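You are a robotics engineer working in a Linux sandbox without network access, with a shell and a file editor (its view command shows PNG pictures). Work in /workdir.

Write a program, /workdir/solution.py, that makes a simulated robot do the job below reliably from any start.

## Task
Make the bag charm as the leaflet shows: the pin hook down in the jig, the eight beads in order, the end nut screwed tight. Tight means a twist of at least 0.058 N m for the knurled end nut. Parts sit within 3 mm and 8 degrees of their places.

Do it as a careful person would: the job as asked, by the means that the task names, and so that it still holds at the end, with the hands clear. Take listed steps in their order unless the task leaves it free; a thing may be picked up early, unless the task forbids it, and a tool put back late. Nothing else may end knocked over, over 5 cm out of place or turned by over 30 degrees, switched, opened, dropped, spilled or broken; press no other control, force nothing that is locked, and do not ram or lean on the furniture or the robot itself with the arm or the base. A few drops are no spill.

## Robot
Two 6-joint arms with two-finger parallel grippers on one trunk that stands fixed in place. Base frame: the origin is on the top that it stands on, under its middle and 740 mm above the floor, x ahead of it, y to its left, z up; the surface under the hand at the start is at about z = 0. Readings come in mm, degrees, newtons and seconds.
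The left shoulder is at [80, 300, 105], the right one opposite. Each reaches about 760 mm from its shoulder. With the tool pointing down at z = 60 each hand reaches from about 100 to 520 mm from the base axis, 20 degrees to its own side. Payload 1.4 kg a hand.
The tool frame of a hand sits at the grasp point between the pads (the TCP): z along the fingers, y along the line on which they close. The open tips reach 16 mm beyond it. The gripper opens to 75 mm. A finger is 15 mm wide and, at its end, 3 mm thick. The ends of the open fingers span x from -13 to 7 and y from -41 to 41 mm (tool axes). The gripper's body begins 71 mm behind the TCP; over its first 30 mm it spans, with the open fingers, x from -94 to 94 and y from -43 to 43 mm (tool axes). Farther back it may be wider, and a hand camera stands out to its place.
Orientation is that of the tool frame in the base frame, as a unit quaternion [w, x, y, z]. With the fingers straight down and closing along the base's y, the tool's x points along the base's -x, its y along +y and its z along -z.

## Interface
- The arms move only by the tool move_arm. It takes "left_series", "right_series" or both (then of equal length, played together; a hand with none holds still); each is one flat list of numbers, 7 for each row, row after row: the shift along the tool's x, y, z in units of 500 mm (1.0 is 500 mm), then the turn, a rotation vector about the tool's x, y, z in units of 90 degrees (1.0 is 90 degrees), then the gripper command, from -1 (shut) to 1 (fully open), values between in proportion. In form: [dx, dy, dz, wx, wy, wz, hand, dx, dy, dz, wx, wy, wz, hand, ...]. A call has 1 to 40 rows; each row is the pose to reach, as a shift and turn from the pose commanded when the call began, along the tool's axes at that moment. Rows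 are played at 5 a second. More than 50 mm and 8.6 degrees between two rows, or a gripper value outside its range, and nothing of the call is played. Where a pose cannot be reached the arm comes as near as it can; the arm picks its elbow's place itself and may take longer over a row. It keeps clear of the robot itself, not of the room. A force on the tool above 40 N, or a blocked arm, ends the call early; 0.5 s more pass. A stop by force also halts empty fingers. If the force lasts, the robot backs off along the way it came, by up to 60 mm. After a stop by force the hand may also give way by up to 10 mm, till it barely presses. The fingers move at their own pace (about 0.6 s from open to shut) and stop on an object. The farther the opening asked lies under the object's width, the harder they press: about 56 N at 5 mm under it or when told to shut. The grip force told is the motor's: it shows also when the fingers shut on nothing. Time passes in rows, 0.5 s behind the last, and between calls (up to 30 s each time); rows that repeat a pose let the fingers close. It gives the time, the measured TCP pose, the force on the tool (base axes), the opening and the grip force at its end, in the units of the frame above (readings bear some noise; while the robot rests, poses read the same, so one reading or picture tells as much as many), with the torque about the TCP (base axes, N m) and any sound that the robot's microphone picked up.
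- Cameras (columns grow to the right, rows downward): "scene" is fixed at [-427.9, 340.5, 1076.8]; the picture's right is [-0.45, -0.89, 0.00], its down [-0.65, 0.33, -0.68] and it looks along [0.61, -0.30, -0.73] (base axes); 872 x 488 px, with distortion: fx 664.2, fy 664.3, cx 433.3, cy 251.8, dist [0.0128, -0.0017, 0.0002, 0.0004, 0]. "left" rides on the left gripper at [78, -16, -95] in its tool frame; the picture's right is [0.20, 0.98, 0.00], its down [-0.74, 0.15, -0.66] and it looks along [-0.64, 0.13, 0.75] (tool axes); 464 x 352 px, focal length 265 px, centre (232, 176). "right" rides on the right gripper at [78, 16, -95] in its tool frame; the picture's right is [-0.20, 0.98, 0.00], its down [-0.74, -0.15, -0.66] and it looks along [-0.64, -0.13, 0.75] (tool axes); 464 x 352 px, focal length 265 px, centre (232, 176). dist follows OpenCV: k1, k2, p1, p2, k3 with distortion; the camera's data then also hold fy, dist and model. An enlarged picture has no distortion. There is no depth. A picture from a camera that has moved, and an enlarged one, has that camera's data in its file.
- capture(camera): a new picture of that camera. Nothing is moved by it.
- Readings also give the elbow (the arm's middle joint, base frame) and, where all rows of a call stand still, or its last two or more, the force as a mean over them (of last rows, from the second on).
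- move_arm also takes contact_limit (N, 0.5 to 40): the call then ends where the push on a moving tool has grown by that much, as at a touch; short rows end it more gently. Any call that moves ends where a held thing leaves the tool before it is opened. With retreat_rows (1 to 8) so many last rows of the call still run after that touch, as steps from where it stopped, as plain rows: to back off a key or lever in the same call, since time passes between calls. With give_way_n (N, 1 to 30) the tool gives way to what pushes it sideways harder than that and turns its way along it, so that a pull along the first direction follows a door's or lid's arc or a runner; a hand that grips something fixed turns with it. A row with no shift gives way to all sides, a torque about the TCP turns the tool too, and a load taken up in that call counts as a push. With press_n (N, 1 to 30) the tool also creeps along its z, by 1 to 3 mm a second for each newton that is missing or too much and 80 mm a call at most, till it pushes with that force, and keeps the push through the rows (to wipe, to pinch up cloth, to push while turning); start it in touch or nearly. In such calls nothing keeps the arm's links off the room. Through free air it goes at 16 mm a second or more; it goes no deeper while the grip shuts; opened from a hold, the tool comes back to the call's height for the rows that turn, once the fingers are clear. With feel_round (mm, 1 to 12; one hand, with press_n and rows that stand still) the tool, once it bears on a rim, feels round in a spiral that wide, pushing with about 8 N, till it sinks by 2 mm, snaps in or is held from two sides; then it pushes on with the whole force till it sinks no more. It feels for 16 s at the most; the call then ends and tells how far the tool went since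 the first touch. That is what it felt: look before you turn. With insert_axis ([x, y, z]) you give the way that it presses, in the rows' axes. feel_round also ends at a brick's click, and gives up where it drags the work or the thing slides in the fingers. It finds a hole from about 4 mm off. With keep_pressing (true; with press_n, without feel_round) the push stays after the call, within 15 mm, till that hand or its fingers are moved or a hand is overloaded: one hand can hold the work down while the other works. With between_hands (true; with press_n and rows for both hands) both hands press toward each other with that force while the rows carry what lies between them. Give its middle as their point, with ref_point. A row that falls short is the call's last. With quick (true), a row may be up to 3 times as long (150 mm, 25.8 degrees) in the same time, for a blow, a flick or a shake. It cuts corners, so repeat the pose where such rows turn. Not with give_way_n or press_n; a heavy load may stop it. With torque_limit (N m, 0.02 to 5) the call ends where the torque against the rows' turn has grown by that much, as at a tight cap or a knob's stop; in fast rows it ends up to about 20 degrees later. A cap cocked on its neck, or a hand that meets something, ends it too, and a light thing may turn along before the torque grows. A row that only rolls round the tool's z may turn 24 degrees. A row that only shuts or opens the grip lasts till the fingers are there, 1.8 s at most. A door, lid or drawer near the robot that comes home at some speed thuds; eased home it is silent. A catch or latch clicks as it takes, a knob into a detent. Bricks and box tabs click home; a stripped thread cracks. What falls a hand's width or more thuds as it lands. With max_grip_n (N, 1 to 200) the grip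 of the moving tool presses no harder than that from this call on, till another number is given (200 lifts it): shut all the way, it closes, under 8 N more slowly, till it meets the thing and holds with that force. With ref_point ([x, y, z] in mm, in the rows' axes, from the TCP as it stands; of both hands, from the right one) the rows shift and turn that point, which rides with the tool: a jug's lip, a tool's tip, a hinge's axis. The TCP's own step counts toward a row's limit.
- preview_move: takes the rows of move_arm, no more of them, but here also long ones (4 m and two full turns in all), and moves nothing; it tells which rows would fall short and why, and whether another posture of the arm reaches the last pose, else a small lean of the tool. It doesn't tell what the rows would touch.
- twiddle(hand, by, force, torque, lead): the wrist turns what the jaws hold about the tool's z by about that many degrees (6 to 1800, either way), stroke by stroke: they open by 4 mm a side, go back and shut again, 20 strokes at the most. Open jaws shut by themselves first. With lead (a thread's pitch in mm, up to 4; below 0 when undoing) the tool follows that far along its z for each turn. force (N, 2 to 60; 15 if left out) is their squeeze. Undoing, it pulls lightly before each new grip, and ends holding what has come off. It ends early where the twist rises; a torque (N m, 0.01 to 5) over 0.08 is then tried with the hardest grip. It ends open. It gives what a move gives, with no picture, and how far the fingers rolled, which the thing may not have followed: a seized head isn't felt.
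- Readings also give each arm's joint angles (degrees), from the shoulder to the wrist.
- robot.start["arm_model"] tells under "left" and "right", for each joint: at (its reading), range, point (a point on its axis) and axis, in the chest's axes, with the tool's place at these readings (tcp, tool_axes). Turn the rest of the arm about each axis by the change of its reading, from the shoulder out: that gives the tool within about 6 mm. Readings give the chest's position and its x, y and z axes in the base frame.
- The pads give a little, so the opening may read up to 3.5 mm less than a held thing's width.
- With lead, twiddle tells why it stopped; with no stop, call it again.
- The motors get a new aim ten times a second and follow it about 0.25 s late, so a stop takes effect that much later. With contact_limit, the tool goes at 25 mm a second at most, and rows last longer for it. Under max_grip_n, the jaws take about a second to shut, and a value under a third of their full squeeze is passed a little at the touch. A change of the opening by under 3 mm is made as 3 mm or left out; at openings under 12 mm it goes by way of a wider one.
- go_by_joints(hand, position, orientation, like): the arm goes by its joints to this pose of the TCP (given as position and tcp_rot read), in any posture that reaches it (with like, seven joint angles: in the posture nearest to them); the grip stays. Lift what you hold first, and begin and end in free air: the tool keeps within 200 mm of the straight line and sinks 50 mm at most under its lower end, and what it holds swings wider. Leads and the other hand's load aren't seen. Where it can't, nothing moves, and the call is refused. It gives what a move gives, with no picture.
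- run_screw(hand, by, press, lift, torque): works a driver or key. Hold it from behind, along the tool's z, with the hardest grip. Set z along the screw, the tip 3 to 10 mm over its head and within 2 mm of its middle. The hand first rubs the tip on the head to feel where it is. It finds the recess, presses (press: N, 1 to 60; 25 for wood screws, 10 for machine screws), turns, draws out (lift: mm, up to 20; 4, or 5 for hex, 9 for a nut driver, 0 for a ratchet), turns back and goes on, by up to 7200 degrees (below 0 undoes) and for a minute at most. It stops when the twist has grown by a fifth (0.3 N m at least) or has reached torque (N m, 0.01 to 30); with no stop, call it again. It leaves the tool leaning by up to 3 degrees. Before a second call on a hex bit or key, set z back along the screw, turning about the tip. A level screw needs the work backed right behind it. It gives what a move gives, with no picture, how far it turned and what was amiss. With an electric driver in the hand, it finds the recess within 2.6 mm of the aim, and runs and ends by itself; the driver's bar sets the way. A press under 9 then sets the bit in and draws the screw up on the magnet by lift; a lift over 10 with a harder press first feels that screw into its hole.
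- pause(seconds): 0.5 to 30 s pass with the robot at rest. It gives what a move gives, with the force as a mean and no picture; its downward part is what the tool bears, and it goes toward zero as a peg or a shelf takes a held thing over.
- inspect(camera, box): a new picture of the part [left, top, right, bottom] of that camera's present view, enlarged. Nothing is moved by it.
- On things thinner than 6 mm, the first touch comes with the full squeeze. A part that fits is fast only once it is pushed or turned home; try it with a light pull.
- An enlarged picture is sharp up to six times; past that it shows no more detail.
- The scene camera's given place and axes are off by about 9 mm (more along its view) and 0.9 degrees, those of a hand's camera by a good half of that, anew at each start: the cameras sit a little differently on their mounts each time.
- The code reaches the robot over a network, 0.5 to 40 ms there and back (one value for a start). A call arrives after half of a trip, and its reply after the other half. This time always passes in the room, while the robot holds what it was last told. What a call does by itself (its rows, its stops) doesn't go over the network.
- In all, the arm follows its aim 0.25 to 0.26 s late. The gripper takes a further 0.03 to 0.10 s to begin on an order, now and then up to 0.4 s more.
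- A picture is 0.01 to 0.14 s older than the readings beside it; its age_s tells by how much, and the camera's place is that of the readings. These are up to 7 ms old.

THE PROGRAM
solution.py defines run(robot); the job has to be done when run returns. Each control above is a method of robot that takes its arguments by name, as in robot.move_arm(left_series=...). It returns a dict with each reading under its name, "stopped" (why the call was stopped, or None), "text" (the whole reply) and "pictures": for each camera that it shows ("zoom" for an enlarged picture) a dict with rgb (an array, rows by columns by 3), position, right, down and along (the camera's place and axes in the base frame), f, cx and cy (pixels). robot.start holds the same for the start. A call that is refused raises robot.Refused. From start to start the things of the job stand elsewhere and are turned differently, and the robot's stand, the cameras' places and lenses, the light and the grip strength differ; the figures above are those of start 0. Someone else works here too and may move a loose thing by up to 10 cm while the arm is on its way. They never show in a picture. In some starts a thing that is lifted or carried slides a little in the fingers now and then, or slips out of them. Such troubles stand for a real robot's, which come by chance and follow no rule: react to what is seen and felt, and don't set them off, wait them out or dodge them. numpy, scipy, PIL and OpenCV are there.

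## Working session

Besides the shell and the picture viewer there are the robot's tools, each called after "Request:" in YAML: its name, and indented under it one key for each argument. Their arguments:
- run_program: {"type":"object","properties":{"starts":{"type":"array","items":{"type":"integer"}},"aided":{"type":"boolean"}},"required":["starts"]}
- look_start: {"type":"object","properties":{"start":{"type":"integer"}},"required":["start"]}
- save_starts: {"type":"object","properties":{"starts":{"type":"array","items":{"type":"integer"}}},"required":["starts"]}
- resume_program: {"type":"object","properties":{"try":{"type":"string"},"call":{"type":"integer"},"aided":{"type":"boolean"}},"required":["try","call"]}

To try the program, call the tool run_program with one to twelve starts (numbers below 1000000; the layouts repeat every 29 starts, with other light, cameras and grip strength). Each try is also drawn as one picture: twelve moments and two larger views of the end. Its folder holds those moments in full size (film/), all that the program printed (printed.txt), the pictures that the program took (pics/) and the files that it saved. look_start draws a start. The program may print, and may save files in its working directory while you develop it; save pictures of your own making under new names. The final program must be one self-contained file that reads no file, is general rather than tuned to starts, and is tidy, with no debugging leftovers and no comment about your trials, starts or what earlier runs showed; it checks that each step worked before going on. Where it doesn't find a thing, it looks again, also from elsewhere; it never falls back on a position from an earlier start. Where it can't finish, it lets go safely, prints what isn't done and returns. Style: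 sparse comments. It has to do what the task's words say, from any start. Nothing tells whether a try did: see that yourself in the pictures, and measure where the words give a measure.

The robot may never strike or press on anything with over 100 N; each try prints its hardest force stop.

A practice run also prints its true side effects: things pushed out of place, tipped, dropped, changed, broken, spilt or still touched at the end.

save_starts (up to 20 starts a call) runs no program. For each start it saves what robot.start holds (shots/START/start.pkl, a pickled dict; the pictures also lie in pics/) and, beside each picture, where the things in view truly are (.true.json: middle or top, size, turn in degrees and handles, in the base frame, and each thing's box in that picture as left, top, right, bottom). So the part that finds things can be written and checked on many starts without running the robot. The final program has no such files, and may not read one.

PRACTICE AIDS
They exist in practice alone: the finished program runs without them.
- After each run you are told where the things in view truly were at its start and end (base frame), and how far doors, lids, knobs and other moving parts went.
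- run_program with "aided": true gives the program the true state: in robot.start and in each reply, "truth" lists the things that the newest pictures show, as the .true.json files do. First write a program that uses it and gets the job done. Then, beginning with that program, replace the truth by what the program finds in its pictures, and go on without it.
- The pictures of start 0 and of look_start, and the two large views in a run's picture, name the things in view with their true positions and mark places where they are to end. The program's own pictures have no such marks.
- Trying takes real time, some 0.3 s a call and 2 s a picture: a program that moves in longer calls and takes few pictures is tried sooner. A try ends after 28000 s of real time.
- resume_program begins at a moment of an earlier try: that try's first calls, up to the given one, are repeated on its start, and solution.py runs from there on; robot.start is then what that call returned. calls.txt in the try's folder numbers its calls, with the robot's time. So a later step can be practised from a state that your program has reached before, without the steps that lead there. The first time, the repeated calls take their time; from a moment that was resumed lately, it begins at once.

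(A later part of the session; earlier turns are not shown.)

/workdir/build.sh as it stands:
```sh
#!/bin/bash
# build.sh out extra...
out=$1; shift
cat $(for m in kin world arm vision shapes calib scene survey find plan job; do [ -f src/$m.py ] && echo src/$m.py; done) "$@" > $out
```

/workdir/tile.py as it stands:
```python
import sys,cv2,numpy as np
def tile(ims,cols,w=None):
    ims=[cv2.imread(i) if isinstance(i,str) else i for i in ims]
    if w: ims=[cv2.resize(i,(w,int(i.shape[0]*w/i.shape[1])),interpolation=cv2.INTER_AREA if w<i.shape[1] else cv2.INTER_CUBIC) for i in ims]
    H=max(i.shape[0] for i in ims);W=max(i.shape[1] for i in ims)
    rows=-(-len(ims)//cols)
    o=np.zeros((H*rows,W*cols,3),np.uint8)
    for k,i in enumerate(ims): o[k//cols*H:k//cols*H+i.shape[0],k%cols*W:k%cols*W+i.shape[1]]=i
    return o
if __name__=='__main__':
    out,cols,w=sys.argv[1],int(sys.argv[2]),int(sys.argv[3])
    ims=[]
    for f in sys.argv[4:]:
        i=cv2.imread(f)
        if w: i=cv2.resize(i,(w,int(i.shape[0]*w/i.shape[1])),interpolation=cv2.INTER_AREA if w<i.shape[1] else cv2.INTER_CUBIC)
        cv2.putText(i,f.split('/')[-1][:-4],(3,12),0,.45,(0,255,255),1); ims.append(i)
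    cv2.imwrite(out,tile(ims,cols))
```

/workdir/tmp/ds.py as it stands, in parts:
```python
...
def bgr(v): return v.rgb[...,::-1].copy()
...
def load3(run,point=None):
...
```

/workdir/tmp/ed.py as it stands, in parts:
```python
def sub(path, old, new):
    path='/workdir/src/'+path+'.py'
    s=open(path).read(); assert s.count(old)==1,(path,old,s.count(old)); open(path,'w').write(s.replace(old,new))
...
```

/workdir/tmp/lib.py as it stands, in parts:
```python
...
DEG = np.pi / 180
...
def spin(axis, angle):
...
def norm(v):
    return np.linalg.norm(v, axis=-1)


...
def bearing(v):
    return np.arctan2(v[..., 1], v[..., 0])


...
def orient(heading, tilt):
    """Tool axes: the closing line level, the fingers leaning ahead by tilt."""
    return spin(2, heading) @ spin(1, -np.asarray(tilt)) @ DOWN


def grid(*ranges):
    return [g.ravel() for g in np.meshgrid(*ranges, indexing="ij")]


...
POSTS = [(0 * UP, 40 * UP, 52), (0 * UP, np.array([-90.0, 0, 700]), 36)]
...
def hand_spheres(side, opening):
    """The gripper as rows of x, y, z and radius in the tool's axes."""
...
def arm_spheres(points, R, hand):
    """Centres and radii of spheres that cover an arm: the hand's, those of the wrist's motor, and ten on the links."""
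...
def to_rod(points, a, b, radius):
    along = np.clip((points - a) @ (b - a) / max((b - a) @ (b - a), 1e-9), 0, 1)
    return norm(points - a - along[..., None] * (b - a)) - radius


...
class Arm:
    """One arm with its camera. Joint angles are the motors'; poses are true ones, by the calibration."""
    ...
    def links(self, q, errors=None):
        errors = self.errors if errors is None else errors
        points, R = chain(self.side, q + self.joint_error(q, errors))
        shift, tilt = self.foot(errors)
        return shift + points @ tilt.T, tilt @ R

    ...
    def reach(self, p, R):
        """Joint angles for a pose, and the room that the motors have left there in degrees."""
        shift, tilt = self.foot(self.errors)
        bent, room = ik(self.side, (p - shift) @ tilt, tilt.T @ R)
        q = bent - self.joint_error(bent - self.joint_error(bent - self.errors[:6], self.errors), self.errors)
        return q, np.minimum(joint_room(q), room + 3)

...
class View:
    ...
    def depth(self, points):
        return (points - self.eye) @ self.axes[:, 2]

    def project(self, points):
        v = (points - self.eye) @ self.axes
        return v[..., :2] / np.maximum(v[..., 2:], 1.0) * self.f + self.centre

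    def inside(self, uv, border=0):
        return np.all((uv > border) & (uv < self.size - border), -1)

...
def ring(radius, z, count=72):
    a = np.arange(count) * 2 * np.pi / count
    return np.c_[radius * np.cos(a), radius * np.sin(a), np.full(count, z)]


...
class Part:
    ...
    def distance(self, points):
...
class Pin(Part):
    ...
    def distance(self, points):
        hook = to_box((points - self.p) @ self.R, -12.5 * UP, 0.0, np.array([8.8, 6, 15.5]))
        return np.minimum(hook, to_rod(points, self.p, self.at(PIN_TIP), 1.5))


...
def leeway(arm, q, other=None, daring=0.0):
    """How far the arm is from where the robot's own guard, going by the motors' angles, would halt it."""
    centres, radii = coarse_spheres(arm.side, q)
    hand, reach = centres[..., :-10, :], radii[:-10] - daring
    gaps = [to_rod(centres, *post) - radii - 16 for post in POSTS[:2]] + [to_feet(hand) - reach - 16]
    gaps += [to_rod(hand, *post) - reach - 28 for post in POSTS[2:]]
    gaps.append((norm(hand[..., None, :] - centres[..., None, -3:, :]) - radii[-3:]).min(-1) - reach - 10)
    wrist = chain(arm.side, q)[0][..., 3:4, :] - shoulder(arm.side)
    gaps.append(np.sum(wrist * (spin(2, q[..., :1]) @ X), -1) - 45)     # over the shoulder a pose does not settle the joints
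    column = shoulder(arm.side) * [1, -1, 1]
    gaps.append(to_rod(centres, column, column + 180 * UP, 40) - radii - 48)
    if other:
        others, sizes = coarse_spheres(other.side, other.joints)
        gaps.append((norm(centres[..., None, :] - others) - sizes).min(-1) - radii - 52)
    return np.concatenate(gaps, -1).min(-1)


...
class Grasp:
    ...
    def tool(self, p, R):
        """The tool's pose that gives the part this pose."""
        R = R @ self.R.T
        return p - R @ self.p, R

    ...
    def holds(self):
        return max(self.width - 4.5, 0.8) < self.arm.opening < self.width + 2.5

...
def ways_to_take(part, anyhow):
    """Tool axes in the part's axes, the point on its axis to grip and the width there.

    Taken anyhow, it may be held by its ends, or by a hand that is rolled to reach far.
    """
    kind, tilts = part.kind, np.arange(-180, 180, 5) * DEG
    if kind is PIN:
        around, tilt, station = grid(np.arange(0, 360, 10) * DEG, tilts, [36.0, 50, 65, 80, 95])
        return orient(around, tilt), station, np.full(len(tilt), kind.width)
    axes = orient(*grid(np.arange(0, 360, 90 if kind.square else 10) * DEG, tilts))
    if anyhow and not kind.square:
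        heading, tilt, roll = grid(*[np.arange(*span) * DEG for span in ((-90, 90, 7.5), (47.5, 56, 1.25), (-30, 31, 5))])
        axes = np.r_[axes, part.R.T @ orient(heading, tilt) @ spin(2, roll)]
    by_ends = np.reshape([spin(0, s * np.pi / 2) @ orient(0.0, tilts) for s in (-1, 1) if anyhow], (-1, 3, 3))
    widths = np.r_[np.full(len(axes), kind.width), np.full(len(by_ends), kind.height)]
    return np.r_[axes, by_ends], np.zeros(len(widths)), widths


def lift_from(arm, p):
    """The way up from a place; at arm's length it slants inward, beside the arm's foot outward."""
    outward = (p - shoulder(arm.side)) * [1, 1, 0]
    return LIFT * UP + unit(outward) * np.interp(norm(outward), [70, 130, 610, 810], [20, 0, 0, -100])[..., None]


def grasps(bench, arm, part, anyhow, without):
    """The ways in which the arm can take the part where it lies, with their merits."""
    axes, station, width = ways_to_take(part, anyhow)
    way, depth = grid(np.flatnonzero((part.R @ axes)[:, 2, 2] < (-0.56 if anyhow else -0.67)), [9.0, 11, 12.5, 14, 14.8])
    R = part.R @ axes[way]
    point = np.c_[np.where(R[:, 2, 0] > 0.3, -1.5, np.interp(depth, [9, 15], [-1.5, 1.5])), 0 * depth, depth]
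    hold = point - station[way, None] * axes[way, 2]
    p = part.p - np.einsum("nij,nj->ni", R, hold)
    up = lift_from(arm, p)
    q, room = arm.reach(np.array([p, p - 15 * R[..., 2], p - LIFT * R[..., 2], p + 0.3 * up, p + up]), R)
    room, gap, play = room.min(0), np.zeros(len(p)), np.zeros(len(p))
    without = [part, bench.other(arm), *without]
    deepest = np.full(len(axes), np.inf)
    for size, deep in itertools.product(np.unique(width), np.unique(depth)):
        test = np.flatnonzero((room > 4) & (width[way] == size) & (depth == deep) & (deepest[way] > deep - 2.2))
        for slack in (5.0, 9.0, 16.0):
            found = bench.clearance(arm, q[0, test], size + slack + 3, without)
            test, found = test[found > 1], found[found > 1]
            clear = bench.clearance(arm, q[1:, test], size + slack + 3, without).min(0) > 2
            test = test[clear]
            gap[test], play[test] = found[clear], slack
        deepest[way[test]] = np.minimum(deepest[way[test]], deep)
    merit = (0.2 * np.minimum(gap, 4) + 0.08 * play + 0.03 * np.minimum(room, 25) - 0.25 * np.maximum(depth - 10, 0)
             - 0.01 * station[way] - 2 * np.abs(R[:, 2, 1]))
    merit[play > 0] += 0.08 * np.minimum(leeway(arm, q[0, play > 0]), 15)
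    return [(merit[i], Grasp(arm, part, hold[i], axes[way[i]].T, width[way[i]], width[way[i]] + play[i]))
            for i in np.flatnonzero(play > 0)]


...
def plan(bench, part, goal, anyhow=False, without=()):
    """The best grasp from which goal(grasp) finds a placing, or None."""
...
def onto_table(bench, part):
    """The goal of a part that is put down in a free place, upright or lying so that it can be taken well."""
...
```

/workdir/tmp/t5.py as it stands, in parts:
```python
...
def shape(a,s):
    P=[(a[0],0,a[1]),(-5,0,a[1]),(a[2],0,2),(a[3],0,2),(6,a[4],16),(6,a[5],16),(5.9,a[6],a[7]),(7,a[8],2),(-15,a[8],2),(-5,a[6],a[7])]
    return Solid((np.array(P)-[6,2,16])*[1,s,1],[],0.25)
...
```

```bash
cd /workdir && cp -r src tmp/src_v6 && cat tmp/ds.py tmp/ed.py tmp/resume.py && grep -v "^ *[0-9]* c[0-9]*  *go " runs/030_start153/out.txt | tail -30 | cut -c1-220
```

```text
import sys,pickle,json,time,types,glob;sys.path.insert(0,'/workdir');sys.path.insert(0,'/workdir/tmp')
from tile import tile
from lib import *
import lib
np.set_printoptions(precision=2,suppress=True,linewidth=200)
RUNS={int(r.split('start')[1]):r for r in glob.glob('/workdir/runs/00[78]_start*')}
NAME={'gold':'gold','teal':'teal','white':'white','large':'orange','purple':'purple','knurled':'nut','pink':'pink','green':'green','black':'black'}
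def things(s):
    T=[]
    for c in ('scene','left','right'):
        for t in json.load(open(f'/workdir/shots/{s%29}/pics/000_{c}.true.json'))['things']:
            if not any(u['name']==t['name'] and u['centre']==t['centre'] for u in T): T.append(t)
    return T
def truth(s):
    T=things(s)
    return [(NAME[t['name'].split()[0]],np.array(t['centre']),t['tilt'],t['yaw']) for t in T if t['name'].split()[0] in NAME]
def load(s):
    D=pickle.load(open(RUNS[s]+'/log.pkl','rb'))
    b=Bench(types.SimpleNamespace(start=D['start'])); cams={c.side:c for c in b.cameras}; V=[]
    for e in D['log']:
        if e['tag']=='survey': b.note_table(cams[e['side']],cv2.imdecode(e['png'],1))
    for e in D['log']:
        v=View.__new__(View); v.camera=cams[e['side']]; v.table=np.median(b.tables[e['side']],0); v.rgb=cv2.imdecode(e['png'],1); v.f=e['f']; v.centre=e['centre']; v.size=np.array(v.rgb.shape[1::-1]); v.joints=e['joints']; v.fields={}
        v.hands=[]
        for arm,(c,r) in zip(b.arms.values(),e['arms']):
            op=e.get('opening',75); H=hand_spheres(arm.side,op)[:,:3]; C=c[:len(H)]
            R=Rotation.align_vectors(C-C.mean(0),H-H.mean(0))[0].as_matrix(); p=C.mean(0)-R@H.mean(0)
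            v.hands.append((arm,v.joints if arm is v.camera else ik(arm.side,p,R)[0],op))
        v.update(); v.e=e; v.tag=e['tag']; V.append(v)
    b.leaflet,_=find_leaflet([V[0]]); b.leaflet_doubt=30
    return b,V
def draw(v,shape,pose,im=None,col=(0,255,0),k=1):
    if im is None: im=cv2.resize(v.rgb[...,::-1],None,fx=k,fy=k,interpolation=cv2.INTER_CUBIC)
    for u in seen_edges(v,shape,pose)[1]*k: im[int(u[1]):int(u[1])+1+(k>1),int(u[0]):int(u[0])+1+(k>1)]=col
    return im
def crop(im,uv,r,w=200):
    return cv2.resize(cv2.getRectSubPix(im,(int(2*r),int(2*r)),(float(uv[0]),float(uv[1]))),(w,w),interpolation=cv2.INTER_CUBIC)
def rough(s):
    b,V=load(s)
    b.tips=[t for t in [fingertip(v,v.e['s']) for v in V if v.tag=='finger' and v.e['s']] if t]
    blobs=[(v,k,uv) for v in V if v.tag in('tile','survey') for k,uv,_ in colour_blobs(v,b.hidden(v))]
    beads=calibrate_roughly(b.cameras,blobs,b.tips)
    for v in V: v.update()
    return b,V,beads
def fine(b,V,beads,use_truth=None,dist=False):
    S=[]
    for v in V:
        if v.tag not in('blob','tile'): continue
        for k,m in beads:
            p=m.state[:3]
            if not v.inside(v.project(p),14*v.f/v.depth(p)): continue
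            poses=[(p,spin(2,a*DEG)) for a in (np.arange(0,90,10) if k.name in('purple','green') else [0])]
            f=search(v,k.shape,poses,6,[20,20,20,.01,.01,1] if v.tag=='blob' else [5,5,5,.01,.01,1],count=2)
            if f is None or f.score<.35: continue
            s=Sighting(v,m,v.project(f.p),.5,distance=norm(f.p-v.eye) if dist and v.tag=='blob' else None); s.view=v; s.fit=f; s.kind=k; S.append(s)
    for k,m in beads: m.level=rest_level(k,m.state[2]-2); m.doubt=.5
    adjust(b.cameras,S,b.tips)
    for v in V: v.update()
    return S
def cal(s):
    b,V=load(s); C=pickle.load(open(f'/workdir/tmp/cal{s}.pkl','rb'))
    for c,e in zip(b.cameras,C['errors']): c.errors=e
    for v in V: v.update()
    return b,V,C
def load2(run):
    D=pickle.load(open(glob.glob(f'/workdir/runs/{run}')[0]+'/log.pkl','rb')); S=D['state']
    b=Bench(types.SimpleNamespace(start=D['start'])); cams={c.side:c for c in b.cameras}; V=[]
    for c,e in zip(b.cameras,S['errors']): c.errors=e
    b.leaflet,b.leaflet_doubt,b.boards,b.jig,b.rest,b.tables=[S[k] for k in('leaflet','doubt','boards','jig','rest','tables')]
    b.parts=[Part(KINDS[k],(p,R)) for k,p,R in S['parts']]
    for e in D['log']:
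        v=View.__new__(View); v.camera=cams[e['side']]; v.table=e['table']; v.rgb=cv2.imdecode(e['png'],1); v.f=e['f']; v.centre=e['centre']; v.size=np.array(v.rgb.shape[1::-1]); v.joints=e['joints']; v.fields={}
        v.hands=[(cams[s],q,o) for s,q,o in e['hands']]; v.update(); v.e=e; v.tag=e['tag']; V.append(v)
    b.D=D
    return b,V
def bgr(v): return v.rgb[...,::-1].copy()
def restore(b,S):
    for c,e in zip(b.cameras,S['errors']): c.errors=e
    b.leaflet,b.leaflet_doubt,b.boards,b.jig,b.rest,b.tables=[S[k] for k in('leaflet','doubt','boards','jig','rest','tables')]
    b.parts=[Part(KINDS[k],(p,R)) for k,p,R in S['parts']]
    for p,f in zip(b.parts,S['flags']): vars(p).update(f)
    b.pin=None if S['pin'] is None else Pin(S['pin'])
    if b.pin: vars(b.pin).update(S['pinflags'])
    for s,a in b.arms.items(): a.aim,a.grip,a.reading=S['arms'][s]
    vars(b).update(S.get('more',{}))
def load3(run,point=None):
    D=pickle.load(open(glob.glob('/workdir/runs/'+run.replace('_','_start'))[0]+'/log.pkl','rb'))
    b=Bench(types.SimpleNamespace(start=D['start'])); cams={c.side:c for c in b.cameras}; V=[]
    restore(b,D['state'] if point is None else [s for n,s in D['points'] if n==point][-1])
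    for e in D['log']:
        v=View.__new__(View); v.camera=cams[e['side']]; v.table=e['table']; v.rgb=cv2.imdecode(e['png'],1); v.f=e['f']; v.centre=e['centre']; v.size=np.array(v.rgb.shape[1::-1]); v.joints=e['joints']; v.fields={}
        v.hands=[(cams[s],q,o) for s,q,o in e['hands']]; v.update(); v.e=e; v.tag=e['tag']; V.append(v)
    b.D=D
    return b,V
def wides(V): return [v for v in V if v.tag=='scene_tiles'][:9]+[v for v in V if v.tag=='look_round' and v.f<300]
def sub(path, old, new):
    path='/workdir/src/'+path+'.py'
    s=open(path).read(); assert s.count(old)==1,(path,old,s.count(old)); open(path,'w').write(s.replace(old,new))
def replace_def(path, name, new):
    import re
    path='/workdir/src/'+path+'.py'; s=open(path).read()
    m=re.search(r'^( *)(def|class) %s\b.*?\n(?=\n*(\1|)\S|\Z)'%name, s, re.S|re.M); ind=m.group(1)
    lines=s[m.start():].split('\n'); n=1
    while n<len(lines) and (not lines[n].strip() or lines[n].startswith(ind+' ')): n+=1
    while not lines[n-1].strip(): n-=1
    open(path,'w').write(s[:m.start()]+new.strip('\n')+'\n'+'\n'.join(lines[n:]))
# resume.py RUN POINT exp.py : builds solution.py that goes on from a checkpoint
import sys,pickle,glob,zlib,base64,subprocess
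run,point,*exps=sys.argv[1:]
path=glob.glob('/workdir/runs/'+run.replace('_','_start'))[0]
D=pickle.load(open(path+'/log.pkl','rb')); S=D['state'] if point=='end' else [s for n,s in D['points'] if n==point][-1]
for p in D['start']['pictures'].values(): p['rgb']=p['rgb'].shape
open('/workdir/tmp/state.py','w').write('RESUME = %r\nPOINT_NAME = %r\n'%(base64.b64encode(zlib.compress(pickle.dumps(dict(start=D['start'],state=S)))),point))
subprocess.run(['./build.sh','solution.py','src/dev.py','tmp/state.py']+exps,cwd='/workdir')
print(path.split('/')[-1],'call',S['call'])
1818 c1156 TRUTH purple [ 181 -100  133] y92 t0
1818 c1156 checkpoint traced9
1818 c1156 STEP start_nut
1820 c1158  examine(nut@[  24.1 -197.4    7.6] z[-0. -0.  1.]) -> True
1821 c1158  plan(nut@[  24.4 -197.5    7.6] z[-0. -0.  1.]) -> None
1821 c1158   handy_way(left [354.89  93.51   0.  ] nut@[  24.4 -197.5    7.6] z[-0. -0.  1.]) -> ([ 0.82 -0.57 -0.  ],1.00)
1821 c1158   handy_way(right [305.13 -94.31   0.  ] nut@[  24.4 -197.5    7.6] z[-0. -0.  1.]) -> ([ 0.77  0.64 -0.  ],1.00)
1823 c1158   plan(nut@[  24.4 -197.5    7.6] z[-0. -0.  1.]) -> None
1823 c1158   park(left) -> None
1828 c1159   park(right) -> None
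1830 c1159   plan(nut@[  24.4 -197.5    7.6] z[-0. -0.  1.]) -> None
1830 c1159   park(left) -> None
1830 c1159   park(right) -> None
1834 c1160    permitted(grasp(right hp[ 1.4  0.  14.8] axis[ 0.26  0.   -0.97] open31)) -> False
1834 c1160   plan(nut@[  24.4 -197.5    7.6] z[-0. -0.  1.]) -> None
1834 c1160   park(left) -> None
1834 c1160   park(right) -> None
1838 c1161    permitted(grasp(right hp[ 1.  0. 14.] axis[ 0.26  0.   -0.97] open31)) -> False
1838 c1162    permitted(grasp(right hp[ 1.4  0.  14.8] axis[ 0.26  0.   -0.97] open31)) -> False
1838 c1162   plan(nut@[  24.4 -197.5    7.6] z[-0. -0.  1.]) -> None
1838 c1162   park(left) -> None
1838 c1162   park(right) -> None
1838 c1162  restage(nut@[  24.4 -197.5    7.6] z[-0. -0.  1.]) TROUBLE the nut part cannot be reached
1838 c1162 MISHAP start_nut the nut part cannot be reached
1838 c1162  let_go() -> None
1838 c1162  let_go() -> None
1838 c1162  park(left) -> None
1838 c1162  park(right) -> None
1839 c1163 TRUTH purple [ 181 -100  133] y92 t0
1839 c1163 END rss 468.3 cpu 424.181338609
```

```bash
cd /workdir && cat src/find.py
```

```text
# ---------------------------------------------------------- finding things

def resting_poses(kind, p):
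    if kind.square:
        return upright_poses(kind, p)
    slants = [(0, 0)] + [(tilt, yaw) for tilt, step in ((25, 60), (50, 36), (70, 30)) for yaw in range(0, 360, step)]
    return [(p, spin(2, yaw * DEG) @ spin(1, tilt * DEG)) for tilt, yaw in slants + [(90, y) for y in range(0, 180, 15)]]


def lowest(kind, pose):
    return pose[0][2] + (kind.shape.points @ pose[1][2]).min()


def levelled(kind, R):
    """The axes, set exactly upright or lying where they nearly are."""
    z = R[:, 2]
    if kind.square:
        z = R[:, np.abs(R[2]).argmax()]
    flat = min((np.sign(z[2]) * UP, unit(z * [1, 1, 0])), key=lambda way: -way @ z)
    return turn(np.cross(z, flat)) @ R if flat @ z > np.cos(6 * DEG) else R


def settle(bench, view, kind, pose):
    """Slides a pose along the line of sight until the part rests on what lies under it."""
    p, R = pose[0], levelled(kind, pose[1])
    ray = unit(p - view.eye)
    options = {level: p + ray * (level - lowest(kind, (p, R))) / ray[2] for level in (0, REST_TOP, BOARD_TOP, JIG_TOP)}
    level = min(options, key=lambda z: norm(options[z] - p) + 40 * (bench.ground(options[z]) != z))
    return options[level], R


def has_colour(view, kind, pose):
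    """Whether what shows inside the part's outline is coloured like it."""
    p, R = pose
    rim = trace(outline(p + kind.shape.points @ R.T, view.eye), 2.0)[0]
    points = np.concatenate([p + share * (rim - p) for share in (0.25, 0.5, 0.7, 0.85)])
    points = points[view.inside(view.project(points)) & ~view.covered(points)]
    if len(points) < 10:
        return False
    colours = sample(view.colours(), view.project(points))
    if kind is NUT:
        return all(bead_coloured(colours, name).mean() < 0.25 for name in ("teal", "purple", "orange", "pink", "green", "gold"))
    if kind.name == "white":
        return (is_tint(colours, "grey", 0.25) & (colours[:, 0] > 0)).mean() > 0.35
    return bead_coloured(colours, kind.name).mean() > (0.1 if kind.name == "gold" else 0.25)


def knurling(view, kind, pose):
    """How plainly the nut's ribs show at this pose, up to 1."""
    if kind is not NUT:
        return 0.0
    _, uv, normals, _ = seen_edges(view, KNURL, pose)
    return np.sum(sample(edge_field(view, 1), uv) * doubled(normals)) / (len(uv) + 10) if len(uv) else 0.0


def is_shown(view, kind, fit):
    least = 0.27 if knurling(view, kind, fit.pose) > 0.53 else {"nut": 0.41, "white": 0.4, "gold": 0.33}.get(kind.name, 0.25)
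    plain_disc = kind.name == "gold" and fit.score > 0.55   # it mirrors what is round it, so its colour varies
    return fit.score > least and fit.shown > 0.5 and fit.one_sided < 0.55 and (plain_disc or has_colour(view, kind, fit.pose))


def recognise(bench, view, kind, place, reach, count=5):
    """The fit of a resting part near a place, or None; count poses are tried besides the upright one."""
    grain = max(0.5, 1.2 * view.depth(place) / view.f)
    poses, tipped = resting_poses(kind, place), Group(kind.shape, KNURL) if kind is NUT else kind.shape
    matches = match(view, kind.shape, poses[:1], reach, grain) + match(view, tipped, poses[1:], reach, grain, count)
    fits = [Fit([view], kind.shape, pose, [6, 6, 6, 0.25, 0.25, 0.25], reach=2.4 * grain) for _, pose in matches]
    fits = [fit for fit in fits if is_shown(view, kind, fit) and -12 < lowest(kind, fit.pose) - bench.ground(fit.p) < 14]
    if not fits:
        return None
    best = max(fits, key=lambda fit: fit.evidence + 5 * (abs(fit.R[2, 2]) > 0.99) + 50 * knurling(view, kind, fit.pose))
    best.p, best.R = settle(bench, view, kind, best.pose)
    return best


def hole_contrast(view, part, direction):
    """How much the middle of a part's face differs from the rest of that face."""
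    face, axes = part.p + direction * part.kind.height / 2, axes_along(direction)
    colours = view.colours()
    core, rest = (sample(colours, view.project(face + np.concatenate([ring(r, 0, 16) for r in radii]) @ axes.T))
                  for radii in ((0.6, 1.3, 2.0), (4.0, 5.0)))
    return float(np.percentile(norm(core - np.median(rest, 0)), 70) - np.median(norm(rest - np.median(rest, 0))))


def find_hole(bench, part, view):
    """Turns the nut's or the cube's axes so that the hole opens at its lower end."""
    x, y, z = part.R.T
    faces = sorted([x, y, z, -x, -y, -z] if part.kind.square else [z, -z], key=lambda face: -face[2])
    for _ in range(4):
        for face in list(faces):
            centre = part.p + face * part.kind.height / 2
            if (face @ unit(view.eye - centre) > 0.3 and bench.sight(view.eye, centre, [], [part], 3.0) > 0.15
                    and not view.covered(centre[None])[0]):
                holed = hole_contrast(view, part, face) > 0.2
                faces = [face] if holed else [f for f in faces if f @ face < 0.5 and (f @ face > -0.5 or not part.kind.square)]
                if all(abs(f @ faces[0]) > 0.5 for f in faces) and len(faces) < (3 if part.kind.square else 2):
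                    across = min((x, y, z), key=lambda axis: abs(axis @ faces[0]))
                    part.R = np.c_[across, np.cross(-faces[0], across), -faces[0]]
                    return
        open_faces = [f for f in faces if f[2] > -0.5]
        face = max(open_faces or faces, key=lambda f: bench.sight(part.p + 200 * unit(f + UP), part.p + 8 * f, [], [part], 3.0))
        arm = bench.look(part.p + 8 * face, lambda way: 2 * np.minimum(way @ face, 0.7), without=[part], skip=3.0)
        view = bench.close_up(arm, part.p, 22)
        fit = search(view, part.kind.shape, [part.pose], 8, [4, 4, 4, 0.03, 0.03, 0.03])
        if fit:
            view.slide(part.p - fit.p)
    raise Trouble(f"the hole of the {part.kind.name} part was not seen")


def slanting(tried):
    """The merit of looking down at half a right angle, from another side than before."""
    return lambda way: -2 * np.abs(way[:, 2] - 0.7) - sum(np.maximum(way @ other - 0.6, 0) * 3 for other in tried)


def examine(bench, part):
    """Looks at a resting part from near and corrects its pose; tells whether it is there."""
    tried, found, one_way = [], [], part.kind.square or part.kind is NUT
    while len(tried) < 2 + bool(found) and all(fit.score < (0.4 if one_way else 0.58) for fit, _ in found):
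        view = bench.close_up(bench.look(part.p, slanting(tried), without=[part]), part.p, 28)
        tried.append(unit(view.eye - part.p))
        fit = recognise(bench, view, part.kind, part.p, 12, 24)
        if fit:
            found.append((fit, view))
    if found:
        fit, view = max(found, key=lambda pair: pair[0].score)
        part.p, part.R = fit.pose
        if one_way:
            find_hole(bench, part, view)
    return bool(found)


def on_an_edge(bench, place):
    """Whether a place is on the outline of a fixture or of the clutter, where spots show that are no parts."""
    outlines = [to_box((place - p) @ R, 0, 0.0, np.array([*boxes[0][2:4], 999])) for (p, R), boxes in bench.fixtures()]
    return np.abs(outlines).min() < 7 or Mosaic.at(bench.clutter, place) < 20 or to_feet(place) < 8


def candidates(bench, kind, views, near):
    """Places where the views show something that may be this part and is not yet accounted for."""
    masks = [bench.hidden(view) for view in views]
    blobs = np.reshape([view.on_level(uv, 12) for view, mask in zip(views, masks)
                        for name, uv, _ in colour_blobs(view, mask) if name == kind.name], (-1, 3))
    blobs = [np.median(blobs[members], 0) for members in clusters(blobs, 15, 6)] if len(blobs) else []
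    spots = sorted(Mosaic(views, masks, 13).spots(120), key=lambda spot: on_an_edge(bench, spot))
    x, y = grid([-64, -21, 21, 64], [-40, 0, 40])
    cells = [place for p, R in bench.boards for place in p + np.c_[x, y, 0 * x + 19] @ R.T]
    things, fresh = [part.p for part in bench.parts], []
    for place in blobs + spots + cells:
        above = place[None] * [1, 1, 0] + 20 * UP
        if (all(norm(place[:2] - p[:2]) > 15 for p in things) and min(norm(place - shoulder(side)) for side in SIDE) < 740
                and bench.distance(above, bench.parts + bench.boards)[0] > 2):
            things.append(place)
            fresh.append(place)
    if near is not None:
        fresh.sort(key=lambda place: norm(place[:2] - near[:2]) > 130)
    return fresh[:12] + [place for place in fresh[12:] if bench.ground(place) == BOARD_TOP or kind is NUT][:30]


def hunt(bench, kind, views, near, moves):
    """Checks the candidates in close-ups, first from the scene camera, then from up to moves places of an arm."""
    places = candidates(bench, kind, views, near)
    for move in range(moves + 1):
        if not places:
            break
        try:
            camera = bench.look(places[0], slanting([]), (240, 300, 370), skip=15.0) if move else bench.scene
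        except Trouble:
            places.pop(0)
            continue
        whole = bench.zoom(camera, (0, 0), 1)
        hidden, checked = bench.hidden(whole), [0]
        for number, place in enumerate(places):
            uv = whole.project(place)
            if whole.inside(uv, 25) and not hidden[int(uv[1]), int(uv[0])] and (not move or norm(place - whole.eye) < 400):
                checked.append(number)
                fit = recognise(bench, bench.close_up(camera, place, 40), kind, place, 24)
                if fit and all(norm(fit.p - part.p) > 12 for part in bench.parts):
                    bench.parts.append(Part(kind, fit.pose))
                    return bench.parts[-1]
        places = [place for number, place in enumerate(places) if not move or number not in checked]
    return None


def fresh_views(bench, near):
    """Yields ever wider sets of views: around the place where a thing was lost, then of the whole table."""
    if near is None:
        yield bench.views
    else:
        views = []
        for _ in range(3):
            arm = bench.look(near, slanting([unit(view.eye - near) for view in views]), (300, 370), skip=30.0)
            views.append(bench.capture(arm))
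        yield views
    for poses in (OUTSKIRTS, SURVEY + OUTSKIRTS):
        views = list(look_round(bench, poses))
        yield views + scene_tiles(bench)


def find_part(bench, kind, near=None):
    for views in fresh_views(bench, near):
        part = hunt(bench, kind, views, near, 5)
        if part:
            return part
    raise Trouble(f"a {kind.name} part was not found")


def lay_pin(bench, view, pose):
    """The pose of a pin that shows like this and rests on its rest or on the ground."""
    p, R = pose
    uv = view.project(np.array([p, p + PIN_TIP * R[:, 2]]))
    ends = view.on_level(uv, PIN_RESTING)
    if bench.rest is None or to_fixture(ends.mean(0) * [1, 1, 0], bench.rest, REST_BOXES[:1]) > 0:
        ends = np.array([view.on_level(at, bench.ground(view.on_level(at, 10)) + r) for at, r in zip(uv, (6, 1.3))])
    return ends[0], turn(np.cross(R[:, 2], unit(ends[1] - ends[0]))) @ R


def lying_pin(middle, way, roll=0.0):
    return middle - 60 * way, np.c_[UP, np.cross(way, UP), way] @ spin(2, roll)


def rolled(views, pose):
    """The fit of the hook at that turn about the pin's length at which it shows best."""
    p, R = pose
    fits = [Fit(views, HOOK, (p, R @ spin(2, roll * DEG)), [0.3] * 3 + [0.005, 0.005, 0.04], R, reach=0.8)
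            for roll in range(-90, 90, 10)]
    return max(fits, key=lambda fit: fit.score)


def examine_pin(bench, middle, way):
    """Looks for the pin about a place, along a direction either way; notes its pose and tells whether it is there."""
    tried = []
    poses = [lying_pin(middle, spin(2, yaw * DEG) @ way * sense, roll)
             for yaw in np.arange(-6, 7, 1.5) for sense in (-1, 1) for roll in (0, np.pi / 2)]
    for _ in range(2):
        arm = bench.look(middle, lambda ways: slanting(tried)(ways) - np.abs(ways @ way), (300, 370), [bench.pin], 12.0)
        whole = bench.close_up(arm, middle, 120)
        tried.append(unit(whole.eye - middle))
        fits = [search(whole, shape, poses, 40, [6, 6, 6, 0.05, 0.05, 0.05], grain=0.7, count=5) for shape in (PIN.shape, PIN_ENDS)]
        if None in fits:
            continue
        p, R = lay_pin(bench, whole, max(fits, key=lambda fit: fit.score).pose)
        arm = bench.look(p, lambda ways: slanting([])(ways) - 2 * np.abs(ways @ R[:, 2] + 0.4), without=[bench.pin], skip=12.0)
        near = bench.close_up(arm, p, 40)
        for reach in (12, 28):
            fit = search(near, SHANK, [(p, R)], reach, [3, 3, 3, 0.003, 0.01, 0.01], R[:, [2, 0, 1]])
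            hook = fit and rolled([near], fit.pose)
            if hook and min(hook.score, fit.score) > 0.25 and abs(hook.R[:, 1] @ unit(near.eye - p)) > 0.2:
                bench.pin = Pin(lay_pin(bench, near, hook.pose))
                return True
    return False


def streaks(bench, views):
    """The middles and directions of thin straight streaks on the table, the plainest first."""
    found = []
    for view in views:
        mosaic = Mosaic([view], [bench.hidden(view)], 4)
        odd = mosaic.oddness() * cv2.erode(mosaic.seen.astype(np.uint8), np.ones((5, 5)))
        free = to_fixture(mosaic.places, bench.jig, JIG_BOXES) > 10
        found += mosaic.rectangles(odd * free, np.array([60, 2.6]), 3)
    lines = []
    for score, (p, R) in sorted(found, key=lambda line: -line[0]):
        if score > 0.04 and all(norm(across(p - q, way)) > 15 or abs(R[:, 0] @ way) < 0.98 for q, way in lines):
            lines.append((p + 4 * UP, R[:, 0]))
    return lines


def find_pin(bench, near=None):
    if bench.pin is not None:
        near = bench.pin.at(60)
        if examine_pin(bench, near, unit(bench.pin.R[:, 2] * [1, 1, 0])):
            return
    elif near is None and bench.rest is not None:
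        near = bench.rest[0] + PIN_RESTING * UP
        if examine_pin(bench, near, bench.rest[1][:, 0]):
            return
    bench.pin = None
    for views in fresh_views(bench, near):
        if any(examine_pin(bench, *line) for line in streaks(bench, views)[:4]):
            return
    raise Trouble("the pin was not found")
```

```bash
cd /workdir && export OMP_NUM_THREADS=1 OPENBLAS_NUM_THREADS=1 && ./build.sh tmp/lib.py && cd tmp && cat > t40.py <<'E'
from ds import *
def study(run,pt,name,near,side,H,T):
    b,V=load3(run,pt); part=min((p for p in b.parts if p.kind.name==name and not p.placed),key=lambda p:norm(p.p[:2]-near))
    print(run,part.p,bearing(part.R[:,0])/DEG); arm=b.arms[side]; b.daring=24
    for h in H:
      for t in T:
        R=orient(h*DEG,t*DEG)
        p=part.p-R@np.array([1.2,0,14.5])
        up=lift_from(arm,p)
        q,room=arm.reach(np.array([p,p-15*R[:,2],p-28*R[:,2],p-50*R[:,2],p+0.3*up,p+.55*up,p+up]),R)
        hand=hand_spheres(arm.side,part.kind.width+8); C,r=arm_spheres(*arm.links(q),hand)
        d=(b.distance(C[:,:-3],[part])-1.15*r[:-3])
        j=d[0].argmin()
        print(h,t,'room',room.round(),'gap',d.min(1).round(),C[0,j].round(),'lw',leeway(arm,q).round())
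study('030_153',None,'nut',[20,-198],'right',(140,150,160,170),(-40,-35,-30,-25))
study('030_157',None,'purple',[53,69],'right',(0,10,20),(-20,-10))
E
python t40.py
```

```text
030_153 [  24.35 -197.54    7.6 ] 6.037695528277052
140 -40 room [16. 13. 10.  5. 13. 10.  5.] gap [-2.  3. -2. -4.  6. 11. 23.] [ -49. -104.   13.] lw [2. 8. 6. 6. 2. 4. 7.]
140 -35 room [19. 15. 12.  7. 15. 12.  7.] gap [ 3. 10. 13. 19.  5. 15. 19.] [  30. -185.    5.] lw [-2.  2.  7.  9. -2. -0.  6.]
140 -30 room [21. 17. 14.  9. 17. 14.  8.] gap [ 3.  9. 19. 23.  5. 15. 17.] [  18. -209.    9.] lw [-4. -2.  2.  9. -6. -4.  3.]
140 -25 room [23. 19. 16. 11. 19. 16. 10.] gap [ 3.  8. 18. 21.  5. 15. 19.] [  18. -209.    9.] lw [-5. -6. -3.  6. -8. -8. -1.]
150 -40 room [15. 14. 11.  6. 14. 11.  6.] gap [ -9. -19. -22. -11. -11.  -7.   9.] [-146.  -79.   75.] lw [ 1.  6. 12. 19.  2.  4.  9.]
150 -35 room [16. 15. 13.  8. 16. 13.  7.] gap [-3. -5. -1. 11.  3. 11. 29.] [-139.  -81.   93.] lw [-1.  2.  7. 18. -1.  0.  8.]
150 -30 room [17. 16. 15. 10. 17. 15.  9.] gap [ 1.  8. 18. 33.  4. 14. 35.] [  20. -210.    9.] lw [-2. -1.  2. 12. -4. -2.  5.]
150 -25 room [18. 18. 17. 12. 18. 16. 11.] gap [ 1.  7. 18. 38.  3. 15. 35.] [  20. -210.    9.] lw [-5. -3. -1.  7. -5. -4.  2.]
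160 -40 room [ 9.  9.  8.  7. 10. 10.  7.] gap [-27. -34. -27. -11. -25. -17.   4.] [-162. -107.   76.] lw [-6.  4. 10. 19. -3.  4.  6.]
160 -35 room [10. 10.  9.  8. 11. 11.  8.] gap [-17. -15.  -7.  10.  -8.   2.  23.] [-154. -107.   94.] lw [-6.  3.  7. 17. -3.  2.  6.]
160 -30 room [11. 11. 10.  9. 12. 12. 10.] gap [-1.  6. 13. 30.  3. 13. 35.] [  22. -211.    9.] lw [-6.  1.  4. 12. -4.  1.  6.]
160 -25 room [13. 12. 12. 11. 13. 13. 11.] gap [-1.  5. 17. 38.  2. 14. 35.] [  23. -211.    9.] lw [-6.  1.  2.  8. -4.  1.  6.]
170 -40 room [3. 2. 2. 0. 4. 4. 4.] gap [-37. -36. -27. -10. -32. -20.   3.] [-173. -137.   76.] lw [-13.  -3.   9.  19.  -9.  -1.   1.]
170 -35 room [4. 4. 3. 2. 5. 5. 5.] gap [-25. -17.  -7.  11. -12.  -1.  21.] [-165. -136.   95.] lw [-13.  -4.   7.  15.  -9.  -1.   1.]
170 -30 room [6. 5. 4. 3. 6. 6. 7.] gap [-5.  3. 12. 31.  1. 12. 34.] [-155. -135.  112.] lw [-13.  -5.   6.  13.  -9.  -1.   1.]
170 -25 room [8. 7. 6. 5. 8. 8. 9.] gap [-4.  3. 16. 37.  1. 13. 35.] [  25. -211.    9.] lw [-13.  -6.   5.  11. -10.  -1.   1.]
030_157 [53.36 69.44  8.5 ] 8.919596878905308
0 -20 room [30. 27. 24. 19. 27. 25. 20.] gap [-18. -22. -23. -23. -18. -16. -11.] [158.  69. 163.] lw [-12.  -8.  -4.   6. -12. -11.  -5.]
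0 -10 room [32. 28. 26. 21. 29. 26. 21.] gap [-1. -3. -3. -3. -1.  2.  5.] [148.  43.  94.] lw [-13. -11.  -9.  -0. -13. -12.  -6.]
10 -20 room [25. 21. 18. 13. 22. 19. 15.] gap [-10. -15. -16. -14. -12. -12.  -9.] [164.  63.  76.] lw [-7. -2.  2. 13. -7. -7. -1.]
10 -10 room [28. 25. 22. 18. 25. 23. 18.] gap [-2. -4. -3. -1. -1.  1.  5.] [151.  60.  94.] lw [-8. -5. -3.  5. -8. -8. -2.]
20 -20 room [19. 16. 13.  7. 16. 14.  9.] gap [5. 4. 4. 8. 4. 4. 7.] [163.  82.  53.] lw [-1.  4.  8. 19. -1. -1.  4.]
20 -10 room [25. 22. 19. 14. 22. 20. 15.] gap [ 6.  7.  8. 13.  8. 10. 10.] [63. 58.  8.] lw [-2.  0.  3.  7. -2. -2.  3.]
```

```bash
cd /workdir && export OMP_NUM_THREADS=1 OPENBLAS_NUM_THREADS=1 && PYTHONPATH=tmp python - <<'E'
from ed import *
sub('scene',"gaps = [to_rod(centres, *post) - radii - 16 for post in POSTS[:2]]","gaps = [to_rod(centres, *post) - radii - 16 + min(daring, 20) for post in POSTS[:2]]")
sub('plan','''    Taken anyhow, it may be held by its ends, or by a hand that is rolled to reach far.
''','''    Taken anyhow, it may be held by its ends or by a hand that is rolled to reach far, and a cube may be met askew.
''')
sub('plan','''    if anyhow and not kind.square:
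        heading, tilt, roll = grid(*[np.arange(*span) * DEG for span in ((-90, 90, 7.5), (47.5, 56, 1.25), (-30, 31, 5))])
        axes = np.r_[axes, part.R.T @ orient(heading, tilt) @ spin(2, roll)]
    by_ends = np.reshape([spin(0, s * np.pi / 2) @ orient(0.0, tilts) for s in (-1, 1) if anyhow], (-1, 3, 3))
    widths = np.r_[np.full(len(axes), kind.width), np.full(len(by_ends), kind.height)]
    return np.r_[axes, by_ends], np.zeros(len(widths)), widths
''','''    ways = [(axes, kind.width)]
    if anyhow:
        ways += [(spin(0, s * np.pi / 2) @ orient(0.0, tilts), kind.height) for s in (-1, 1)]
    if anyhow and kind.square:
        ways += [(part.R.T @ spin(2, s * 18 * DEG) @ part.R @ axes, 1.26 * kind.width) for axes, _ in ways for s in (-1, 1)]
    elif anyhow:
        heading, tilt, roll = grid(*[np.arange(*span) * DEG for span in ((-90, 90, 7.5), (47.5, 56, 1.25), (-30, 31, 5))])
        ways.append((part.R.T @ orient(heading, tilt) @ spin(2, roll), kind.width))
    widths = np.concatenate([np.full(len(axes), width) for axes, width in ways])
    return np.concatenate([axes for axes, _ in ways]), np.zeros(len(widths)), widths
''')
sub('plan',"return max(self.width - 4.5, 0.8) < self.arm.opening < self.width + 2.5","return max(min(self.width, self.part.kind.width) - 4.5, 0.8) < self.arm.opening < self.width + 2.5")
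sub('plan',"             - 0.01 * station[way] - 2 * np.abs(R[:, 2, 1]))","             - 0.01 * station[way] - 2 * np.abs(R[:, 2, 1]) - 0.3 * np.maximum(width[way] - part.kind.width, 0))")
E
./build.sh tmp/lib.py && cd tmp && cat > t41.py <<'E'
from ds import *
import lib
lib.Arm.may_pass=lambda *a: True
def study(run,pt,name,near):
    b,V=load3(run,pt); part=min((p for p in b.parts if p.kind.name==name and not p.placed),key=lambda p:norm(p.p[:2]-near))
    print(run,part.p,part.R[:,2],bearing(part.R[:,0])/DEG)
    st=onto_table(b,part)
    for d in (0,12,24,40):
        b.daring=d; t=time.time(); g=plan(b,part,st,anyhow=True)
        if g:
            p,R=g.tool(*part.pose); q=g.arm.reach(p,R)[0]
            print(d,g.arm.side,'heading',bearing(-R[:,0]*np.sign(1))/DEG,'z',R[:,2],g.width,g.opening,g.p,leeway(g.arm,q),'%.1fs'%(time.time()-t))
        else: print(d,None)
study('030_153',None,'nut',[20,-198])
study('030_157',None,'purple',[53,69])
study('030_146',None,'white',[55,-7])
E
python t41.py
```

```text
030_153 [  24.35 -197.54    7.6 ] [-0. -0.  1.] 6.037695528277052
0 None
12 right heading 136.0376906935114 z [ 0.41 -0.4  -0.82] 15 31.0 [-1.5  0.  11. ] -3.6626289815107214 2.0s
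24 right heading 136.0376906935114 z [ 0.41 -0.4  -0.82] 15 31.0 [-1.5  0.  11. ] -3.6626289815107214 2.2s
40 right heading 136.0376906935114 z [ 0.41 -0.4  -0.82] 15 31.0 [-1.5  0.  11. ] -3.6626289815107214 2.2s
030_157 [53.36 69.44  8.5 ] [-0.  0. -1.] 8.919596878905308
0 right heading 26.91959690723573 z [-0.23 -0.12 -0.97] 21.42 37.42 [ 1.  0. 14.] 1.0713259502992116 0.6s
12 right heading 98.91959683428276 z [-0.01  0.09 -1.  ] 17.0 33.0 [-0.5  0.  11. ] -9.27031726522408 0.8s
24 right heading 98.91959683428276 z [-0.01  0.09 -1.  ] 17.0 33.0 [-0.5  0.  11. ] -9.27031726522408 1.0s
40 right heading 98.91959683428276 z [-0.01  0.09 -1.  ] 17.0 33.0 [-0.5  0.  11. ] -9.27031726522408 1.0s
030_146 [56.22 -7.76  9.  ] [0. 0. 1.] -5.359652214955914
0 None
12 None
24 None
40 None
```

```bash
cd /workdir && export OMP_NUM_THREADS=1 OPENBLAS_NUM_THREADS=1 && cat tmp/show.py; grep -n "white" runs/030_start146/out.txt | grep -v " go " | tail -22 | cut -c1-200
```

```text
import sys,pickle,glob,cv2,numpy as np
def render(e,w=340):
    im=cv2.imdecode(e['png'],1)[...,::-1].copy(); k=w/im.shape[1]
    im=cv2.resize(im,None,fx=k,fy=k,interpolation=cv2.INTER_AREA); s=''
    for uv,score,_ in e['marks'].values():
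        for u in (uv*k).astype(int): im[max(u[1],0):u[1]+1,max(u[0],0):u[0]+1]=(0,255,0)
        s+=' %.2f'%score
    cv2.putText(im,'%d %s %s%s'%(e['n'],e['side'][0],e['tag'][:10],s[:22]),(2,12),0,.42,(0,255,255),1)
    out=np.zeros((int(w*352/464),w,3),np.uint8); h=min(len(out),len(im)); out[:h,:im.shape[1]]=im[:h,:w]; return out
def montage(ims,cols):
    while len(ims)%cols: ims.append(ims[0]*0)
    return np.vstack([np.hstack(ims[i:i+cols]) for i in range(0,len(ims),cols)])
if __name__=='__main__':
    ims=[];w=340
    for a in sys.argv[1:]:
        if a[0]=='w': w=int(a[1:])
        elif '_' in a: L=pickle.load(open(glob.glob('/workdir/runs/'+a.replace('_','_start'))[0]+'/log.pkl','rb'))['log']
        elif a[0].isalpha(): ims+=[render(e,w) for e in L if e['tag']==a]
        elif '-' in a: i,j=map(int,a.split('-')); ims+=[render(e,w) for e in L[i:j+1]]
        else: ims.append(render(L[int(a)],w))
    cv2.imwrite('/workdir/tmp/o.png',montage(ims,min(len(ims),1380//w)))
462:1120 c557 STEP thread white
463:1122 c559  examine(white@[55.9 -8.7  9. ] z[0. 0. 1.]) -> True
464:1123 c559  plan(white@[54.4 -7.6  9. ] z[ 0. -0.  1.]) -> None
465:1123 c559   handy_way(left [320. 300.   0.] white@[54.4 -7.6  9. ] z[ 0. -0.  1.]) -> ([ 1.  0. -0.],1.00)
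466:1123 c559   handy_way(right [ 267.85 -420.      0.  ] white@[54.4 -7.6  9. ] z[ 0. -0.  1.]) -> ([ 0.87 -0.5  -0.  ],1.00)
467:1127 c559   plan(white@[54.4 -7.6  9. ] z[ 0. -0.  1.]) -> None
470:1136 c560   plan(white@[54.4 -7.6  9. ] z[ 0. -0.  1.]) -> None
473:1139 c560   plan(white@[54.4 -7.6  9. ] z[ 0. -0.  1.]) -> None
476:1143 c560   plan(white@[54.4 -7.6  9. ] z[ 0. -0.  1.]) -> None
479:1143 c560  restage(white@[54.4 -7.6  9. ] z[ 0. -0.  1.]) TROUBLE the white part cannot be reached
480:1143 c560 MISHAP thread the white part cannot be reached
490:1153 c564 STEP thread white
491:1156 c566  examine(white@[54.4 -7.6  9. ] z[ 0. -0.  1.]) -> True
492:1157 c566  plan(white@[56.2 -7.8  9. ] z[0. 0. 1.]) -> None
493:1157 c566   handy_way(left [320. 300.   0.] white@[56.2 -7.8  9. ] z[0. 0. 1.]) -> ([ 1.  0. -0.],1.00)
494:1157 c566   handy_way(right [ 267.85 -420.      0.  ] white@[56.2 -7.8  9. ] z[0. 0. 1.]) -> ([ 0.87 -0.5  -0.  ],1.00)
495:1161 c566   plan(white@[56.2 -7.8  9. ] z[0. 0. 1.]) -> None
498:1171 c567   plan(white@[56.2 -7.8  9. ] z[0. 0. 1.]) -> None
501:1175 c567   plan(white@[56.2 -7.8  9. ] z[0. 0. 1.]) -> None
504:1179 c567   plan(white@[56.2 -7.8  9. ] z[0. 0. 1.]) -> None
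507:1179 c567  restage(white@[56.2 -7.8  9. ] z[0. 0. 1.]) TROUBLE the white part cannot be reached
508:1179 c567 MISHAP thread the white part cannot be reached
```

```bash
cd /workdir && export OMP_NUM_THREADS=1 OPENBLAS_NUM_THREADS=1 && cd tmp && python - <<'E'
from ds import *
b,V=load3('030_146')
ims=[]
for v in V[-60:]:
    if v.tag=='examine':
        im=bgr(v)
        for r,col in ((52,(0,0,255)),(45,(0,255,0)),(40,(255,0,0))):
            for z in (0,):
                for u in v.project(ring(r,z,120)).astype(int):
                    if 0<=u[0]<im.shape[1] and 0<=u[1]<im.shape[0]: cv2.circle(im,tuple(map(int,u)),1,col,-1)
        ims.append(cv2.resize(im,(460,350)))
ims=ims[-2:]
for v in V:
    if v.tag=='look_round' and v.f<300 and v.inside(v.project(np.zeros(3)),60) and v.depth(np.zeros(3))>0 and len(ims)<6:
        im=cv2.resize(bgr(v),None,fx=3,fy=3,interpolation=cv2.INTER_CUBIC)
        for r,col in ((52,(0,0,255)),(45,(0,255,0))):
            for u in (v.project(ring(r,0,60))*3).astype(int): cv2.circle(im,tuple(map(int,u)),1,col,-1)
        c=v.project(np.array([0,0,20.]))*3
        ims.append(cv2.getRectSubPix(im,(460,350),tuple(map(float,c))))
while len(ims)%3: ims.append(ims[0]*0)
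cv2.imwrite('o.png',np.vstack([np.hstack(ims[i:i+3]) for i in range(0,len(ims),3)]))
E
```

```text
(no output)
```

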